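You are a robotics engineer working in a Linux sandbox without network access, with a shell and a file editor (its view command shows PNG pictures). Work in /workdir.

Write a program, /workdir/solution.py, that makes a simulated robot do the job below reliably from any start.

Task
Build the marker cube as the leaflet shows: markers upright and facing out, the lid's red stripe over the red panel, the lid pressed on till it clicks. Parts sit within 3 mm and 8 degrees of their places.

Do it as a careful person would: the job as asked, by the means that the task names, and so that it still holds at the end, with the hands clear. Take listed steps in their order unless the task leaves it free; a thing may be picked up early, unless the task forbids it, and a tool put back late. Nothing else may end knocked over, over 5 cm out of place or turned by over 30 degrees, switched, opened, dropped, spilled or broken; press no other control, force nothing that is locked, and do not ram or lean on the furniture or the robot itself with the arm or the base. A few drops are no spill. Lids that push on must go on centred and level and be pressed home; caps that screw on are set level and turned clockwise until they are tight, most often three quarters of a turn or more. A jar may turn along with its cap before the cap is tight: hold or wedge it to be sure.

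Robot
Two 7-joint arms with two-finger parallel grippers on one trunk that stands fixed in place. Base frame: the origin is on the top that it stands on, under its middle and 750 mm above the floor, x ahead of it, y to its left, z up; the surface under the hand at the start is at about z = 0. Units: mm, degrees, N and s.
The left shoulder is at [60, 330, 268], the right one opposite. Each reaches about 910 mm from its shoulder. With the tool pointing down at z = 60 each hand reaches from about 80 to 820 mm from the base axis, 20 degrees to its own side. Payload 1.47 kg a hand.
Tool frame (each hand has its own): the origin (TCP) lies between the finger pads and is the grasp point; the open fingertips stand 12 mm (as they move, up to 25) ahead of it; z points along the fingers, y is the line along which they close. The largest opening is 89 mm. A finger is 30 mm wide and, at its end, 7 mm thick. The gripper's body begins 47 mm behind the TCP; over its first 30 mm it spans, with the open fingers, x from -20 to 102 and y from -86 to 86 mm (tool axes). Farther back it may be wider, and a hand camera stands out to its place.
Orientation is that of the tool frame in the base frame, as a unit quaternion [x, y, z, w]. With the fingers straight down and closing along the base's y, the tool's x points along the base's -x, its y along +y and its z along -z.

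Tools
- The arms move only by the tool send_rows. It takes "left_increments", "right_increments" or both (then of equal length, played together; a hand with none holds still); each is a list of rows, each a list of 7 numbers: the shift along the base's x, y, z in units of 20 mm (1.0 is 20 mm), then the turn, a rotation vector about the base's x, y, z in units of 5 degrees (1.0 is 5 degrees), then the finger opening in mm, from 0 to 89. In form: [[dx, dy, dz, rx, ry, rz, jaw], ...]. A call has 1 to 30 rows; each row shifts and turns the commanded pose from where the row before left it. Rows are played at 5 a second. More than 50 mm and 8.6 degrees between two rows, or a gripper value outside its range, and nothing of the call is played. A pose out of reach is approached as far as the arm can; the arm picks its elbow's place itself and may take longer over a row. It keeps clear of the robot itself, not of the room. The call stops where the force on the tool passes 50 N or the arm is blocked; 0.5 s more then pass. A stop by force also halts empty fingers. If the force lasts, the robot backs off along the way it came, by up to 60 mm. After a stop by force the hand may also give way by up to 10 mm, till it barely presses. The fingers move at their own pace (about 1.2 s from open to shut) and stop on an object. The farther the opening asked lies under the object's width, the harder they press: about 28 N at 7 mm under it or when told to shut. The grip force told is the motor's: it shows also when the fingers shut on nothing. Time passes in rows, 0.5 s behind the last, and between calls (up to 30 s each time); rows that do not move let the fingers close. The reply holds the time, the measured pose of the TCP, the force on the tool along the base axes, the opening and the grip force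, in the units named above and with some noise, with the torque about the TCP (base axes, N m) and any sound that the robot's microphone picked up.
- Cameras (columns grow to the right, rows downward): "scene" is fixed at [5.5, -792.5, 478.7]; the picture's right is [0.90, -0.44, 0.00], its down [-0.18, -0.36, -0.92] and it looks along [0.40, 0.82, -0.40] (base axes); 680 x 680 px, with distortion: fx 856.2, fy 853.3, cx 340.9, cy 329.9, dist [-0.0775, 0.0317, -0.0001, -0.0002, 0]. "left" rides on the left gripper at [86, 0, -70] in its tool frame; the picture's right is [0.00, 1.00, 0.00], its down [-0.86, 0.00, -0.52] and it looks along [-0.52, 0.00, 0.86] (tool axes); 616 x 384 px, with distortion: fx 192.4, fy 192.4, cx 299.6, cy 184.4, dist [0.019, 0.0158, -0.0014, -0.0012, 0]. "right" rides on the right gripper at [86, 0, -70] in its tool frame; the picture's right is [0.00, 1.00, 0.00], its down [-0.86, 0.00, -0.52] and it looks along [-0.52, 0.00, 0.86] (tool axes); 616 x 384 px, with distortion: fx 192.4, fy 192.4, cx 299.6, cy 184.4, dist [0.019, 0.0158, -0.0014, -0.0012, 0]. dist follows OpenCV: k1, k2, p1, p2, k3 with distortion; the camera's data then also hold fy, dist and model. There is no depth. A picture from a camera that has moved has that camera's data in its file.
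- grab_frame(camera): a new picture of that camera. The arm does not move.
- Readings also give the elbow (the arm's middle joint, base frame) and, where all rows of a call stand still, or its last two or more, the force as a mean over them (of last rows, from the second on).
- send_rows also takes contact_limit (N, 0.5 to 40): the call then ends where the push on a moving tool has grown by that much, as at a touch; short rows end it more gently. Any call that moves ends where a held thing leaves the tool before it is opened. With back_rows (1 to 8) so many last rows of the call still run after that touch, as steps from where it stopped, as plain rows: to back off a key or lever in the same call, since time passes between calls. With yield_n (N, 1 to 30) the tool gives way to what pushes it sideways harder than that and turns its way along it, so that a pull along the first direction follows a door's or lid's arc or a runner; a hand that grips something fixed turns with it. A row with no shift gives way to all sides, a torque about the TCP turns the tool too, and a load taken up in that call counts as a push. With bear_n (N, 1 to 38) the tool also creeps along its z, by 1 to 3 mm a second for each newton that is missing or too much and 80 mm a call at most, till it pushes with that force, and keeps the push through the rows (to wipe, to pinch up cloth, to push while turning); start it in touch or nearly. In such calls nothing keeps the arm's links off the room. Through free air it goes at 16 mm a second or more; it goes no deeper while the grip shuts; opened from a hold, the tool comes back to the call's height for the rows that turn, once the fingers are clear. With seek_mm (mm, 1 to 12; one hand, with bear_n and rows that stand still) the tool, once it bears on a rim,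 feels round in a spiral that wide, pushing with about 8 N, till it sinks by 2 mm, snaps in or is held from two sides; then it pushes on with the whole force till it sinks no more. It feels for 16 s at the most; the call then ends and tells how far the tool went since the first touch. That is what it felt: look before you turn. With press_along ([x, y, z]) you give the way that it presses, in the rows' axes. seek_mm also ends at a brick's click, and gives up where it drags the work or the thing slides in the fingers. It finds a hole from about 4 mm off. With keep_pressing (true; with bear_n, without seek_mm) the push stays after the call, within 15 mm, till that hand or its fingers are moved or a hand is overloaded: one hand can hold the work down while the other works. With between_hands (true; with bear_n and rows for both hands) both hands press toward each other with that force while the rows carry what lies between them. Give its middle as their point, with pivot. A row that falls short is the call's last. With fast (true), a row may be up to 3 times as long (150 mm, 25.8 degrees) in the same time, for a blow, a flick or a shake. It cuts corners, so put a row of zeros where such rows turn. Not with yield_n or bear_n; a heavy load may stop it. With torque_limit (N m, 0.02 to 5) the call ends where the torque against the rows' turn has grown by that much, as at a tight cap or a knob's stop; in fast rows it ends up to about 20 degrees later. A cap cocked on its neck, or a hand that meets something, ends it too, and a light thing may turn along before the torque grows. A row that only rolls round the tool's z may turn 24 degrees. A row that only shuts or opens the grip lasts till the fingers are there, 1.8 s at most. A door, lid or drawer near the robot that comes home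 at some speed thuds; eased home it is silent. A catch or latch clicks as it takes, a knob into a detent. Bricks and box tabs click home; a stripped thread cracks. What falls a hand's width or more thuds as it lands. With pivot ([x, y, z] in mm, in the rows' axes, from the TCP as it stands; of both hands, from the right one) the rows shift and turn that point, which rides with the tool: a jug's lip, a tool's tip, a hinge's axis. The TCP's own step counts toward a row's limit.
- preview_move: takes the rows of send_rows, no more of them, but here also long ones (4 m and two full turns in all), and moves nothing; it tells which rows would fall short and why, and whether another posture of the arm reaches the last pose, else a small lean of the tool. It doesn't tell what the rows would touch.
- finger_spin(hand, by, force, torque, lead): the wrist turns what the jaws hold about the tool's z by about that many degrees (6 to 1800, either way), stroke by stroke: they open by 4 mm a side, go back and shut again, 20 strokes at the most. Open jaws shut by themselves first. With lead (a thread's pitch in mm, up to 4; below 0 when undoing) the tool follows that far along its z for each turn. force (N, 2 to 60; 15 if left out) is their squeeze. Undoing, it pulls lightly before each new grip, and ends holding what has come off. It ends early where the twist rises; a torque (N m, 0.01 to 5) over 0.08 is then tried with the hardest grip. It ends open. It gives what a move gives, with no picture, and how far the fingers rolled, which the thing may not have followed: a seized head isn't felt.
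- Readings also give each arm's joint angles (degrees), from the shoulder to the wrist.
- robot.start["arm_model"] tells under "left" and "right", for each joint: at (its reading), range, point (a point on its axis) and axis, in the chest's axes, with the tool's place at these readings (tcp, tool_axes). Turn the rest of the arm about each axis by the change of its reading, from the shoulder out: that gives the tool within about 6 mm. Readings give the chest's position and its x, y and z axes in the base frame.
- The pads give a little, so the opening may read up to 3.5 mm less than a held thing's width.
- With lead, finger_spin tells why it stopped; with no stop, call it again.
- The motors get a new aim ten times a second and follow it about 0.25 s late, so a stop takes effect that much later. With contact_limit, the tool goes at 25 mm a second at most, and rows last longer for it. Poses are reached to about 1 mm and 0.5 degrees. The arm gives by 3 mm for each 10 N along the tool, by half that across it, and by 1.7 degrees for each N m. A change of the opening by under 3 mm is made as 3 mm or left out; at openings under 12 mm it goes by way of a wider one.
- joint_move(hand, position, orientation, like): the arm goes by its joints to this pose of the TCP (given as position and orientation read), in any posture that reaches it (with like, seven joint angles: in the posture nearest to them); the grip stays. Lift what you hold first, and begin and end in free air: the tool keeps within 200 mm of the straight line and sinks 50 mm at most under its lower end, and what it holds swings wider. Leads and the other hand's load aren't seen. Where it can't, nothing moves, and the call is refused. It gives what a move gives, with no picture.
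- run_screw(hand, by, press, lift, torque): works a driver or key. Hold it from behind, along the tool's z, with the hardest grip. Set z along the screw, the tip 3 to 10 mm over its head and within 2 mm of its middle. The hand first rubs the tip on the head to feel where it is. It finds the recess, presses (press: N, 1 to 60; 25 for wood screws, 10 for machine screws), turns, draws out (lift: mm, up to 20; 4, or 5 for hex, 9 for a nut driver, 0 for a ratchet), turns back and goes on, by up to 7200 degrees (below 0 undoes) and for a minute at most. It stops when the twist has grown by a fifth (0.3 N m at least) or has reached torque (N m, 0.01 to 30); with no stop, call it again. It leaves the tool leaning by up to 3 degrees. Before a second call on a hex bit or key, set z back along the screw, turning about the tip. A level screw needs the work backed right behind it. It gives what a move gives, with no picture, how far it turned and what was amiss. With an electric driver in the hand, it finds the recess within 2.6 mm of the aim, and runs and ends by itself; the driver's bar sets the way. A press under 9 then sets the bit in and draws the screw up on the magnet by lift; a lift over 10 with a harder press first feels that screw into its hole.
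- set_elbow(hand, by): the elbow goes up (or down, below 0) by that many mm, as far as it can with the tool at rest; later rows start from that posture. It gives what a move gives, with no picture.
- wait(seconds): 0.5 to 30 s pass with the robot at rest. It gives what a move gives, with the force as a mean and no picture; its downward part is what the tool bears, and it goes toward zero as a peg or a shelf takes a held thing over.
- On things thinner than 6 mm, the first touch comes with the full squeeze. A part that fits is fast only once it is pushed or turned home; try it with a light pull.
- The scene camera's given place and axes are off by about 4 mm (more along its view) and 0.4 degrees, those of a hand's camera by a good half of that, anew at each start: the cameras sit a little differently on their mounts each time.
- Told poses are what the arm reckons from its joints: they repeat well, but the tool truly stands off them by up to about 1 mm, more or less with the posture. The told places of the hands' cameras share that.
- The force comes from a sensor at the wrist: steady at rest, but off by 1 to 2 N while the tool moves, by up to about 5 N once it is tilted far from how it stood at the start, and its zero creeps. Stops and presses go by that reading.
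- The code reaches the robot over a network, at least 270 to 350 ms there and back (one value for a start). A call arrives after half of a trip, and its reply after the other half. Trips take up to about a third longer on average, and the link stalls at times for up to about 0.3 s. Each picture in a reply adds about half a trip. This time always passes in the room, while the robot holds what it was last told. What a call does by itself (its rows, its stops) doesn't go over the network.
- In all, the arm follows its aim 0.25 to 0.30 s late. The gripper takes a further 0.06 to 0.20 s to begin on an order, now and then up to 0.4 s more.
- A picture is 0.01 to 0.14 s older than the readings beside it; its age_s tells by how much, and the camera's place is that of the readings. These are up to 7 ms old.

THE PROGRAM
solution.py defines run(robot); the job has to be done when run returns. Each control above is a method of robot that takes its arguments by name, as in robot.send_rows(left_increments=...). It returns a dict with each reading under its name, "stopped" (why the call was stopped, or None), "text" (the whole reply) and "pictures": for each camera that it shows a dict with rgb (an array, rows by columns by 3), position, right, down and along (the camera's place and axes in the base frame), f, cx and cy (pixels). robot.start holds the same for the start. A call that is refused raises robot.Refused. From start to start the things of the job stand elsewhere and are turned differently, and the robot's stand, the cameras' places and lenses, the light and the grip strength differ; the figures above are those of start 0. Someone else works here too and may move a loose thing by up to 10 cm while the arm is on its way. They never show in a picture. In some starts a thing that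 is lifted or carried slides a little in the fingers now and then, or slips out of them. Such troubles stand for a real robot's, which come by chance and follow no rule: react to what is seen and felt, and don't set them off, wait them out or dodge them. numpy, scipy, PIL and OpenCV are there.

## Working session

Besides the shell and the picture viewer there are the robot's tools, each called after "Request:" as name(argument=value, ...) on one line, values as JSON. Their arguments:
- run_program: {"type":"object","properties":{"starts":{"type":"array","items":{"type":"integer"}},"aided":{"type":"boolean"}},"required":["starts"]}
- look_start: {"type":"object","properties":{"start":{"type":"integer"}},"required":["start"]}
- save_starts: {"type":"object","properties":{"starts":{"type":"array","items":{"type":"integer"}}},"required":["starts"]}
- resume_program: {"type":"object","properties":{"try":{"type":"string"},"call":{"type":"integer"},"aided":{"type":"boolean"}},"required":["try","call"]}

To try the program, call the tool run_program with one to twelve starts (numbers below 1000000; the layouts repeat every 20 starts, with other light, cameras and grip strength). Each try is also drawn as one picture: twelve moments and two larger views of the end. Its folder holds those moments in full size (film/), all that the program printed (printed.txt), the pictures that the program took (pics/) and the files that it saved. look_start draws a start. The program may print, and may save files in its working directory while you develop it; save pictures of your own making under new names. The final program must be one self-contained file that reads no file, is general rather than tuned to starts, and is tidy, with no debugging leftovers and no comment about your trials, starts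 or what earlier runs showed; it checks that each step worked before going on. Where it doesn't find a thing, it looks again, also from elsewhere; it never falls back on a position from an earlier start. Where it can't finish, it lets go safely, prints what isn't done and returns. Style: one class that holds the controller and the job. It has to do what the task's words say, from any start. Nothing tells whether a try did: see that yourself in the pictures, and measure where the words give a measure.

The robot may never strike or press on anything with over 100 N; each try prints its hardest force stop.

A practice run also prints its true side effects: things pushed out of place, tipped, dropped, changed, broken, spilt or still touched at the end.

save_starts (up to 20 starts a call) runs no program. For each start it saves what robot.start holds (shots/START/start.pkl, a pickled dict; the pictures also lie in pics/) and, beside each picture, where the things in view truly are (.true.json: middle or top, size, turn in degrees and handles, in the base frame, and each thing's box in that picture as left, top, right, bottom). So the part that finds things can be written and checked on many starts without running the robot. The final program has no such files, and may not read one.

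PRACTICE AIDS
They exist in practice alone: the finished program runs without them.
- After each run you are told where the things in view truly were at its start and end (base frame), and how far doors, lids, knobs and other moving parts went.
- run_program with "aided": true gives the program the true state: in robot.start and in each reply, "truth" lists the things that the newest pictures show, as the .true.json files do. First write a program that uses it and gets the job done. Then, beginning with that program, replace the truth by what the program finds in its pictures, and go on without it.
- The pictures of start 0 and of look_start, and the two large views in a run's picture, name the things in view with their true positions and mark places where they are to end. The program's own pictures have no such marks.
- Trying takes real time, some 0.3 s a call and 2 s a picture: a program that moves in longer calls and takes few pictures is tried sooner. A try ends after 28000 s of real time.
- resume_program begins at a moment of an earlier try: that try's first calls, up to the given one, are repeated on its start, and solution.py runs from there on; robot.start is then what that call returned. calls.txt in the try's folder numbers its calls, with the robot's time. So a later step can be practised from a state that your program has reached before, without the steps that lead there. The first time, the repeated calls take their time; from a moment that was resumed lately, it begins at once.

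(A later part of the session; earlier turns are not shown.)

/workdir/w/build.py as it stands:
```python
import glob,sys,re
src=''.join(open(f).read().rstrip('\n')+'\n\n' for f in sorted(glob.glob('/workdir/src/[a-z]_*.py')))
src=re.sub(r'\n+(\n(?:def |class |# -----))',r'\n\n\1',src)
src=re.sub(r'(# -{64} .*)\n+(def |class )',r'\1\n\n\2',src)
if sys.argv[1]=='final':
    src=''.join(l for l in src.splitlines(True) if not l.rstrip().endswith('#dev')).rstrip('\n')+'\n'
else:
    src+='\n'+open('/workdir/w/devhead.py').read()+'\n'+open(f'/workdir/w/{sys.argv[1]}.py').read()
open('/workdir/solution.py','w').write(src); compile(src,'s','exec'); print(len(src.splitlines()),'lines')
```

Request:
run_program(starts=[360,363,366,369,372,377], aided=true)

```text
start 360: the program ran to its end; ended at 1207 s after 642 calls; force stops 0; side effects: none; picture: runs/032_start360/film.png
truly, at the start (base frame, mm): cube base middle [295.0, 31.0, 51.0], turned 144.0 degrees; brass weight middle [371.0, 292.0, 28.0], turned -125.0 degrees; brass weight middle [340.0, 448.0, 11.0], turned 172.0 degrees; steel weight middle [157.0, 207.0, 28.0], turned -179.0 degrees; corner post middle [329.0, 386.0, 48.0], turned -98.0 degrees; corner post middle [321.0, 330.0, 48.0], turned -98.0 degrees; corner post middle [313.0, 275.0, 48.0], turned -98.0 degrees; corner post middle [305.0, 220.0, 48.0], turned -98.0 degrees; red marker panel middle [320.0, -308.0, 45.0], turned -90.0 degrees; blue marker panel middle [210.0, -308.0, 45.0], turned -90.0 degrees; green marker panel middle [375.0, -308.0, 45.0], turned -90.0 degrees; yellow marker panel middle [265.0, -308.0, 45.0], turned -90.0 degrees; cube lid middle [258.0, -161.0, 19.0], turned -1.0 degrees; small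 white box middle [481.0, 451.0, 34.0], turned -90.0 degrees; leaflet middle [525.0, 50.0, 133.0], turned -90.0 degrees; kitting board middle [290.0, -240.0, 11.0], turned -90.0 degrees
truly, at the end (base frame, mm): cube base middle [295.0, 31.0, 51.0], turned 144.0 degrees; brass weight middle [320.0, 34.0, 34.0], turned 135.0 degrees; brass weight middle [298.0, 6.0, 34.0], turned 1.0 degrees; steel weight middle [270.0, 27.0, 34.0], turned -138.0 degrees; corner post middle [284.0, 96.0, 54.0], turned 145.0 degrees; corner post middle [305.0, -33.0, 54.0], turned -127.0 degrees; corner post middle [359.0, 41.0, 54.0], turned 50.0 degrees; corner post middle [230.0, 21.0, 54.0], turned -126.0 degrees; red marker panel middle [322.0, 69.0, 56.0], turned 144.0 degrees; blue marker panel middle [258.0, 59.0, 56.0], turned -126.0 degrees; green marker panel middle [268.0, -6.0, 56.0], turned -36.0 degrees; yellow marker panel middle [332.0, 5.0, 56.0], turned 54.0 degrees; cube lid middle [295.0, 31.0, 105.0], turned 144.0 degrees; test lamp switch middle [417.0, -511.0, 30.0], turned to 7.0 degrees (shut -7.0, open 7.0); tracker power switch middle [445.0, -650.0, 51.0], turned to -7.0 degrees (shut -7.0, open 7.0); violet test lamp middle [436.0, -486.0, 42.0], turned 142.0 degrees
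truly, parts that move: test lamp switch turns from -7 (shut) to 7 (open) degrees: 7 at the start, 7 to 7 on the way, 7 at the end; tracker power switch turns from -7 (shut) to 7 (open) degrees: -7 at the start, -7 to -7 on the way, -7 at the end; table scale tare button slides from 0 (shut) to 2 (open) mm: -0 at the start, -0 to -0 on the way, -0 at the end; mailer box lid turns from 0 (shut) to 125 (open) degrees: -0 at the start, -0 to -0 on the way, -0 at the end; log key slides from 0 (shut) to 5 (open) mm: -0 at the start, -0 to -0 on the way, -0 at the end

start 363: the program ran to its end; ended at 1132 s after 605 calls; force stops 0; side effects: none; picture: runs/032_start363/film.png
truly, at the start (base frame, mm): cube base middle [320.0, 174.0, 51.0], turned -82.0 degrees; brass weight middle [373.0, 306.0, 20.0], turned -104.0 degrees; brass weight middle [324.0, 586.0, 11.0], turned -176.0 degrees; steel weight middle [214.0, 394.0, 28.0], turned 132.0 degrees; corner post middle [350.0, 524.0, 48.0], turned -90.0 degrees; corner post middle [350.0, 468.0, 48.0], turned -90.0 degrees; corner post middle [350.0, 412.0, 48.0], turned -90.0 degrees; corner post middle [350.0, 356.0, 48.0], turned -90.0 degrees; red marker panel middle [320.0, -208.0, 45.0], turned -90.0 degrees; blue marker panel middle [210.0, -208.0, 45.0], turned -90.0 degrees; green marker panel middle [375.0, -208.0, 45.0], turned -90.0 degrees; yellow marker panel middle [265.0, -208.0, 45.0], turned -90.0 degrees; cube lid middle [301.0, -5.0, 17.0], turned -117.0 degrees; leaflet middle [525.0, 150.0, 133.0], turned -90.0 degrees; small white box middle [481.0, 551.0, 34.0], turned -90.0 degrees; kitting board middle [290.0, 440.0, 10.0], turned -90.0 degrees
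truly, at the end (base frame, mm): cube base middle [320.0, 173.0, 51.0], turned -82.0 degrees; corner post middle [372.0, 135.0, 54.0], turned -173.0 degrees; corner post middle [280.0, 121.0, 54.0], turned -82.0 degrees; corner post middle [268.0, 213.0, 54.0], turned -82.0 degrees; corner post middle [359.0, 226.0, 54.0], turned -81.0 degrees; red marker panel middle [274.0, 168.0, 56.0], turned -82.0 degrees; blue marker panel middle [325.0, 128.0, 56.0], turned 8.0 degrees; yellow marker panel middle [314.0, 219.0, 56.0], turned -171.0 degrees; cube lid middle [320.0, 173.0, 105.0], turned -82.0 degrees; tracker power switch middle [445.0, -550.0, 51.0], turned to -7.0 degrees (shut -7.0, open 7.0); kitting board middle [290.0, 440.0, 10.0], turned -90.0 degrees; log key middle [445.0, -600.0, 48.0], slid to -0.0 (shut 0.0, open 5.0); calibration key middle [445.0, -650.0, 48.0], slid to -0.0 (shut 0.0, open 5.0); test lamp switch middle [417.0, -411.0, 30.0], turned to 7.0 degrees (shut -7.0, open 7.0); grey lead middle [76.0, -494.0, 11.0]; yellow lead middle [75.0, -588.0, 11.0]
truly, parts that move: tracker power switch turns from -7 (shut) to 7 (open) degrees: -7 at the start, -7 to -7 on the way, -7 at the end; log key slides from 0 (shut) to 5 (open) mm: -0 at the start, -0 to -0 on the way, -0 at the end; test lamp switch turns from -7 (shut) to 7 (open) degrees: 7 at the start, 7 to 7 on the way, 7 at the end; mailer box lid turns from 0 (shut) to 125 (open) degrees: -0 at the start, -0 to -0 on the way, -0 at the end; table scale tare button slides from 0 (shut) to 2 (open) mm: -0 at the start, -0 to -0 on the way, -0 at the end; calibration key slides from 0 (shut) to 5 (open) mm: -0 at the start, -0 to -0 on the way, -0 at the end

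start 366: the program ran to its end; ended at 963 s after 532 calls; force stops 0; side effects: none; picture: runs/032_start366/film.png
truly, at the start (base frame, mm): cube base middle [318.0, 156.0, 51.0], turned 124.0 degrees; brass weight middle [254.0, 310.0, 28.0], turned 68.0 degrees; brass weight middle [246.0, 444.0, 28.0], turned -108.0 degrees; steel weight middle [162.0, 296.0, 28.0], turned -102.0 degrees; corner post middle [345.0, 480.0, 48.0], turned -93.0 degrees; corner post middle [342.0, 424.0, 48.0], turned -93.0 degrees; corner post middle [339.0, 368.0, 48.0], turned -93.0 degrees; corner post middle [336.0, 312.0, 48.0], turned -93.0 degrees; red marker panel middle [320.0, -258.0, 45.0], turned -90.0 degrees; blue marker panel middle [210.0, -258.0, 45.0], turned -90.0 degrees; green marker panel middle [375.0, -258.0, 45.0], turned -90.0 degrees; yellow marker panel middle [265.0, -258.0, 45.0], turned -90.0 degrees; cube lid middle [317.0, -74.0, 19.0], turned -40.0 degrees; leaflet middle [525.0, 100.0, 133.0], turned -90.0 degrees; small white box middle [481.0, 501.0, 34.0], turned -90.0 degrees; kitting board middle [281.0, 399.0, 10.0], turned -93.0 degrees
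truly, at the end (base frame, mm): cube base middle [318.0, 156.0, 51.0], turned 124.0 degrees; corner post middle [254.0, 168.0, 54.0], turned -146.0 degrees; corner post middle [306.0, 92.0, 54.0], turned -58.0 degrees; corner post middle [383.0, 143.0, 54.0], turned -62.0 degrees; corner post middle [331.0, 220.0, 54.0], turned -56.0 degrees; red marker panel middle [357.0, 183.0, 56.0], turned 124.0 degrees; green marker panel middle [280.0, 130.0, 56.0], turned -55.0 degrees; cube lid middle [318.0, 156.0, 105.0], turned 124.0 degrees; tracker power switch middle [445.0, -600.0, 51.0], turned to -7.0 degrees (shut -7.0, open 7.0); test lamp switch middle [417.0, -461.0, 30.0], turned to 7.0 degrees (shut -7.0, open 7.0); kitting board middle [281.0, 399.0, 10.0], turned -93.0 degrees; log key middle [445.0, -650.0, 48.0], slid to -0.0 (shut 0.0, open 5.0); grey lead middle [76.0, -544.0, 11.0]; violet test lamp middle [436.0, -436.0, 42.0], turned 142.0 degrees; small white box middle [481.0, 501.0, 34.0], turned -90.0 degrees; yellow lead middle [75.0, -638.0, 11.0]
truly, parts that move: mailer box lid turns from 0 (shut) to 125 (open) degrees: -0 at the start, -0 to -0 on the way, -0 at the end; test lamp switch turns from -7 (shut) to 7 (open) degrees: 7 at the start, 7 to 7 on the way, 7 at the end; tracker power switch turns from -7 (shut) to 7 (open) degrees: -7 at the start, -7 to -7 on the way, -7 at the end; table scale tare button slides from 0 (shut) to 2 (open) mm: -0 at the start, -0 to -0 on the way, -0 at the end; log key slides from 0 (shut) to 5 (open) mm: -0 at the start, -0 to -0 on the way, -0 at the end

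start 369: the program ran to its end; ended at 1750 s after 779 calls; force stops 0; side effects: none; picture: runs/032_start369/film.png
truly, at the start (base frame, mm): cube base middle [313.0, -95.0, 51.0], turned 179.0 degrees; brass weight middle [438.0, 266.0, 28.0], turned -48.0 degrees; brass weight middle [377.0, 393.0, 11.0], turned -2.0 degrees; steel weight middle [181.0, 137.0, 11.0], turned -90.0 degrees; corner post middle [400.0, 324.0, 48.0], turned -90.0 degrees; corner post middle [400.0, 268.0, 48.0], turned -90.0 degrees; corner post middle [400.0, 212.0, 48.0], turned -90.0 degrees; corner post middle [400.0, 156.0, 48.0], turned -90.0 degrees; red marker panel middle [370.0, -408.0, 45.0], turned -90.0 degrees; blue marker panel middle [260.0, -408.0, 45.0], turned -90.0 degrees; green marker panel middle [425.0, -408.0, 45.0], turned -90.0 degrees; yellow marker panel middle [315.0, -408.0, 45.0], turned -90.0 degrees; cube lid middle [298.0, -277.0, 19.0], turned 41.0 degrees; kitting board middle [340.0, -340.0, 11.0], turned -90.0 degrees; leaflet middle [575.0, -50.0, 133.0], turned -90.0 degrees; violet test lamp middle [486.0, -586.0, 42.0], turned 142.0 degrees
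truly, at the end (base frame, mm): cube base middle [313.0, -95.0, 51.0], turned 179.0 degrees; brass weight middle [331.0, -113.0, 34.0], turned -37.0 degrees; steel weight middle [294.0, -112.0, 34.0], turned 165.0 degrees; corner post middle [266.0, -141.0, 54.0], turned -97.0 degrees; corner post middle [359.0, -142.0, 54.0], turned -91.0 degrees; corner post middle [268.0, -48.0, 54.0], turned -91.0 degrees; corner post middle [360.0, -50.0, 54.0], turned -94.0 degrees; red marker panel middle [314.0, -49.0, 56.0], turned 179.0 degrees; blue marker panel middle [267.0, -94.0, 56.0], turned -91.0 degrees; green marker panel middle [313.0, -142.0, 56.0], turned 0.0 degrees; yellow marker panel middle [359.0, -96.0, 56.0], turned 89.0 degrees; cube lid middle [261.0, -251.0, 19.0], turned 136.0 degrees; table scale middle [330.0, 675.0, 9.0], turned -90.0 degrees; test lamp switch middle [467.0, -611.0, 30.0], turned to 7.0 degrees (shut -7.0, open 7.0); grey lead middle [126.0, -694.0, 11.0]; kitting board middle [340.0, -340.0, 11.0], turned -90.0 degrees
truly, parts that move: test lamp switch turns from -7 (shut) to 7 (open) degrees: 7 at the start, 7 to 7 on the way, 7 at the end; table scale tare button slides from 0 (shut) to 2 (open) mm: -0 at the start, -0 to -0 on the way, -0 at the end; mailer box lid turns from 0 (shut) to 125 (open) degrees: -0 at the start, -0 to -0 on the way, -0 at the end

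start 372: the program ran to its end; ended at 1151 s after 632 calls; force stops 0; side effects: none; picture: runs/032_start372/film.png
truly, at the start (base frame, mm): cube base middle [392.0, 96.0, 51.0], turned -112.0 degrees; brass weight middle [440.0, 223.0, 28.0], turned 129.0 degrees; brass weight middle [323.0, 419.0, 28.0], turned -40.0 degrees; steel weight middle [184.0, 220.0, 11.0], turned 89.0 degrees; corner post middle [402.0, 404.0, 48.0], turned -92.0 degrees; corner post middle [401.0, 348.0, 48.0], turned -92.0 degrees; corner post middle [399.0, 292.0, 48.0], turned -92.0 degrees; corner post middle [397.0, 236.0, 48.0], turned -92.0 degrees; red marker panel middle [370.0, -308.0, 45.0], turned -90.0 degrees; blue marker panel middle [260.0, -308.0, 45.0], turned -90.0 degrees; green marker panel middle [425.0, -308.0, 45.0], turned -90.0 degrees; yellow marker panel middle [315.0, -308.0, 45.0], turned -90.0 degrees; cube lid middle [391.0, -175.0, 19.0], turned -175.0 degrees; leaflet middle [575.0, 50.0, 133.0], turned -90.0 degrees; kitting board middle [340.0, -240.0, 11.0], turned -90.0 degrees; kitting board middle [340.0, 321.0, 10.0], turned -92.0 degrees
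truly, at the end (base frame, mm): cube base middle [392.0, 96.0, 51.0], turned -112.0 degrees; corner post middle [418.0, 36.0, 54.0], turned 155.0 degrees; corner post middle [367.0, 157.0, 54.0], turned -112.0 degrees; corner post middle [333.0, 71.0, 54.0], turned -113.0 degrees; red marker panel middle [350.0, 114.0, 56.0], turned -112.0 degrees; blue marker panel middle [375.0, 53.0, 56.0], turned -22.0 degrees; cube lid middle [392.0, 96.0, 105.0], turned -112.0 degrees; grey lead middle [126.0, -594.0, 11.0]; test lamp switch middle [467.0, -511.0, 30.0], turned to 7.0 degrees (shut -7.0, open 7.0); yellow lead middle [125.0, -688.0, 11.0]; grey plug middle [28.0, -570.0, 15.0], turned -90.0 degrees; tracker power switch middle [495.0, -650.0, 51.0], turned to -7.0 degrees (shut -7.0, open 7.0); violet test lamp middle [486.0, -486.0, 42.0], turned 142.0 degrees; grey plug middle [28.0, -618.0, 15.0], turned -90.0 degrees; kitting board middle [340.0, 321.0, 10.0], turned -92.0 degrees; yellow plug middle [27.0, -664.0, 15.0], turned -90.0 degrees
truly, parts that move: test lamp switch turns from -7 (shut) to 7 (open) degrees: 7 at the start, 7 to 7 on the way, 7 at the end; tracker power switch turns from -7 (shut) to 7 (open) degrees: -7 at the start, -7 to -7 on the way, -7 at the end; table scale tare button slides from 0 (shut) to 2 (open) mm: -0 at the start, -0 to -0 on the way, -0 at the end; mailer box lid turns from 0 (shut) to 125 (open) degrees: -0 at the start, -0 to -0 on the way, -0 at the end

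start 377: the program ran to its end; ended at 1104 s after 601 calls; force stops 0; side effects: none; picture: runs/032_start377/film.png
truly, at the start (base frame, mm): cube base middle [320.0, -61.0, 51.0], turned -120.0 degrees; brass weight middle [310.0, 325.0, 28.0], turned -175.0 degrees; brass weight middle [474.0, 311.0, 20.0], turned -147.0 degrees; steel weight middle [271.0, 404.0, 28.0], turned 110.0 degrees; corner post middle [400.0, 374.0, 48.0], turned -90.0 degrees; corner post middle [400.0, 318.0, 48.0], turned -90.0 degrees; corner post middle [400.0, 262.0, 48.0], turned -90.0 degrees; corner post middle [400.0, 206.0, 48.0], turned -90.0 degrees; red marker panel middle [370.0, -358.0, 45.0], turned -90.0 degrees; blue marker panel middle [260.0, -358.0, 45.0], turned -90.0 degrees; green marker panel middle [425.0, -358.0, 45.0], turned -90.0 degrees; yellow marker panel middle [315.0, -358.0, 45.0], turned -90.0 degrees; cube lid middle [350.0, -232.0, 19.0], turned -90.0 degrees; kitting board middle [340.0, 290.0, 10.0], turned -90.0 degrees; kitting board middle [340.0, -290.0, 11.0], turned -90.0 degrees; leaflet middle [575.0, 0.0, 133.0], turned -90.0 degrees
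truly, at the end (base frame, mm): cube base middle [321.0, -59.0, 51.0], turned -121.0 degrees; corner post middle [337.0, -122.0, 54.0], turned 145.0 degrees; corner post middle [384.0, -43.0, 54.0], turned -119.0 degrees; corner post middle [258.0, -75.0, 54.0], turned -120.0 degrees; blue marker panel middle [298.0, -98.0, 56.0], turned -31.0 degrees; green marker panel middle [361.0, -83.0, 56.0], turned 60.0 degrees; cube lid middle [321.0, -59.0, 105.0], turned -121.0 degrees; grey lead middle [126.0, -644.0, 11.0]; test lamp switch middle [467.0, -561.0, 30.0], turned to 7.0 degrees (shut -7.0, open 7.0); table scale middle [330.0, 725.0, 9.0], turned -90.0 degrees; violet test lamp middle [486.0, -536.0, 42.0], turned 142.0 degrees; grey plug middle [28.0, -620.0, 15.0], turned -90.0 degrees; yellow lead middle [125.0, -738.0, 11.0]; tracker power switch middle [495.0, -700.0, 51.0], turned to -7.0 degrees (shut -7.0, open 7.0); kitting board middle [340.0, -290.0, 11.0], turned -90.0 degrees; grey plug middle [28.0, -668.0, 15.0], turned -90.0 degrees
truly, parts that move: table scale tare button slides from 0 (shut) to 2 (open) mm: -0 at the start, -0 to -0 on the way, -0 at the end; test lamp switch turns from -7 (shut) to 7 (open) degrees: 7 at the start, 7 to 7 on the way, 7 at the end; tracker power switch turns from -7 (shut) to 7 (open) degrees: -7 at the start, -7 to -7 on the way, -7 at the end
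```

```bash
cd /workdir && python w/sum.py 032 | cut -c1-260 | head -120
```

```text
032_start360 c642 v123  br br
   c164 v33 steel weight the left arm was stopped >(158 209 7 y-3 t0), 0.81 st
  DROP corner post [360.  43. 199.] thud c213 v44 corner post SLIP co(q0.65/0.06/0.07/384) >(394 -2 9 y175 t90), 0.8
   c234 v49 ASIDE corner post s-20/0/0 co
  DROP corner post [322. 333. 105.] None c310 v59 corner post SLIP >(336 154 0 y-28 t0), 0.84 co co
  DROP corner post [306. 222. 204.] None c377 v74 corner post SLIP >(306 222 8 y-2 t0), 0.88 co ye gr
   c473 v94 blue panel SLIP >(124 -292 2 y104 t73), 0.96
   c493 v99 ASIDE blue panel s-35/180/0 >(261 -510 1 y148 t90), 0.97 UPRIGHT 0 0.87 0.99
   c536 v106 blue panel it is upside down UPRIGHT 0 1.0 0.89 bl re(q0.51/0.96/0.0/0) li => The marker cube is built.
032_start363 c605 v120  [cal 0.85]
  DROP brass weight [300. 188. 172.] thud c99 v23 brass weight SLIP br(q0.78/0.17/0.0/28) >(405 79 10 y-17 t90), 0.87 br brs
   c226 v44 steel weight it is not where it was >(288 428 8 y-3 t0), 0.73 st co co co co ye
  DROP green panel [375. -78. 198.] thud c391 v79 green panel SLIP >(365 -103 9 y-46 t90), 0.87 UPRIGHT 180 0.98 1.0 gr bl
  DROP red panel [ 320. -207.  199.] None c492 v98 red panel SLIP >(322 -213 23 y-90 t89), 0.97 UPRIGHT 0 1.0 0.83 re
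  DROP lid [310. 178. 166.] None c570 v112 lid SLIP >(310 158 99 y-95 t5), 0.82 li => The marker cube is built.
032_start366 c532 v105  br br st co co co co ye
  DROP green panel [336. -35. 198.] None c290 v62 green panel SLIP >(349 -46 21 y-39 t105), 0.94 UPRIGHT 180 1.0 1.0 gr bl
  DROP red panel [ 319. -258.  198.] None c386 v81 red panel SLIP >(320 -297 7 y-89 t0), 0.84
   c411 v86 ASIDE red panel 0/-28/8 >(325 -367 1 y6 t90), 0.97 UPRIGHT 0 0.84 1.0
   c455 v93 red panel it is upside down UPRIGHT 0 1.0 0.84 re lip => The marker cube is built.
032_start369 c779 v187  br br
  DROP steel weight [189. 138. 157.] None c170 v35 steel weight SLIP >(259 130 18 y-106 t90), 0.55 >(222 137 16 y88 t87), 0.81
   c211 v48 steel weight it is not where it was >(222 136 18 y88 t90), 0.81 st co(q0.84/0.54/0.97/118) co co co ye gr bl re(q0.59/0.96/0.0/0)
  DROP lid [ 311. -173.  161.] None c490 v101 lid SLIP [no lid ] [no lid ]
   c525 v112 lid the lid is nowhere to be seen >(457 -131 58 y12 t64), 0.65
   c537 v116 lid it is not where it was [no lid ] [no lid ]
   c576 v127 lid the lid is nowhere to be seen [no lid ] [no lid ]
   c613 v138 lid the lid is nowhere to be seen >(414 -44 49 y-92 t64), 0.56 [no lid ]
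   c654 v150 lid it is not where it was [no lid ] [no lid ]
   c690 v161 lid the lid is nowhere to be seen [no lid ] [no lid ]
   c725 v172 lid the lid is nowhere to be seen >(461 -133 58 y13 t64), 0.91
   c737 v176 lid it is not where it was [no lid ] [no lid ]
   c776 v187 lid the lid is nowhere to be seen => Stopped: the lid could not be put in. Not in place: lid.
032_start372 c632 v121  br br
   c136 v32 ASIDE steel weight s-20/90/0
  DROP steel weight [210.  -4. 167.] thud c162 v34 steel weight SLIP >(198 35 10 y-126 t90), 0.82 st co co co#2 co
  DROP yellow panel [ 314. -308.  199.] None c323 v67 yellow panel SLIP >(315 -306 7 y-90 t0), 0.98
   c344 v72 ASIDE yellow panel 0/-28/8 >(308 -453 1 y-12 t90), 0.98 UPRIGHT 0 0.96 0.99
   c387 v79 yellow panel it is upside down UPRIGHT 0 0.99 0.96 ye
  DROP green panel [416. -96. 198.] thud c456 v88 green panel SLIP >(423 -103 1 y3 t90), 0.91 UPRIGHT 180 0.98 0.98 gr bl re
  DROP lid [393.  97. 153.] None c590 v113 lid SLIP >(392 96 95 y-112 t0), 0.87 lip => The marker cube is built.
032_start377 c601 v114  brs
  DROP brass weight [310. 326. 181.] thud c123 v27 brass weight SLIP >(311 345 18 y179 t90), 0.78 br
  DROP steel weight [270. 405. 180.] None c202 v40 steel weight SLIP >(263 399 8 y4 t0), 0.73 st co
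  DROP corner post [400. 319. 204.] None c271 v55 corner post SLIP >(398 319 8 y-0 t0), 0.94 co co co
  DROP yellow panel [ 295. -111.  198.] thud c366 v75 yellow panel SLIP ye(q0.62/0.47/0.13/102) >(314 -116 66 y-53 t150), 0.91
   c398 v80 ASIDE yellow panel s-35/0/0 >(144 41 1 y147 t90), 0.96 UPRIGHT 0 0.96 1.0
   c445 v87 yellow panel it is upside down UPRIGHT 0 1.0 0.96 ye gr bl re li => The marker cube is built.
```

```bash
cd /workdir && python w/build.py final && wc -l solution.py && awk 'length>120' solution.py | head; grep -n "log(\|#dev\|^class \|truth\|open(" solution.py; diff w/final_025.py solution.py
```

```text
1585 lines
1585 solution.py
977:class CubeBuilder:
251c251
<     return SimpleNamespace(name="base", kind="base", colour=None, shape=base_shape(), pose=None, lost=True)
---
>     return SimpleNamespace(name="base", kind="base", colour=None, shape=base_shape(), pose=None, lost=True, sought=[])
261c261
<                                      failures=[]))
---
>                                      failures=[], sought=[]))
781,782c781,786
<     """The body where it fits the pictures best and nothing else is, or None."""
<     rough = [at(body, pose) for pose in candidates(body, volume, low, 30)]
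---
>     """The body where it fits the pictures best and nothing else is, or None.
> 
>     The leaflet is full of pictures of the lid, so more places are tried for it and it has to fit better.
>     """
>     tries, least = (48, RECOGNISED + 0.15) if body.kind == "lid" else (8, RECOGNISED)
>     rough = [at(body, pose) for pose in candidates(body, volume, low, 4 * tries)]
784c788
<     for guess in [guess for guess in rough if not overlaps(guess, others)][:8]:
---
>     for guess in [guess for guess in rough if not overlaps(guess, others)][:tries]:
788c792
<         if fitted.quality > RECOGNISED and can_rest(fitted) and not overlaps(fitted, others):
---
>         if fitted.quality > least and can_rest(fitted) and not overlaps(fitted, others):
941c945
<     if tilt(part.pose) < 45:
---
>     if tilt(part.pose) < 45 or part.kind not in SIDE_GRIPS:
943c947
<         pitches = PITCHES[:5] if part.kind == "panel" else PITCHES
---
>         pitches = {"lid": PITCHES[:3], "panel": PITCHES[:5]}.get(part.kind, PITCHES)
1147c1151,1156
<         """Looks for a body round the place where it was last, then all over the bench."""
---
>         """Looks for a body round the place where it was last, then all over the bench.
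> 
>         Since a find may be mistaken, every other search goes back to the place where it went missing.
>         """
>         body.sought.append(body.pose)
>         body.pose = body.sought[0] if len(body.sought) % 2 else body.pose
1194c1203
<         slides = np.arange(-7, 19)
---
>         slides = np.arange(-7, load.grip.depth)
1351a1361
>         part.sought.clear()
1506a1517
>             self.base.sought.clear()
```

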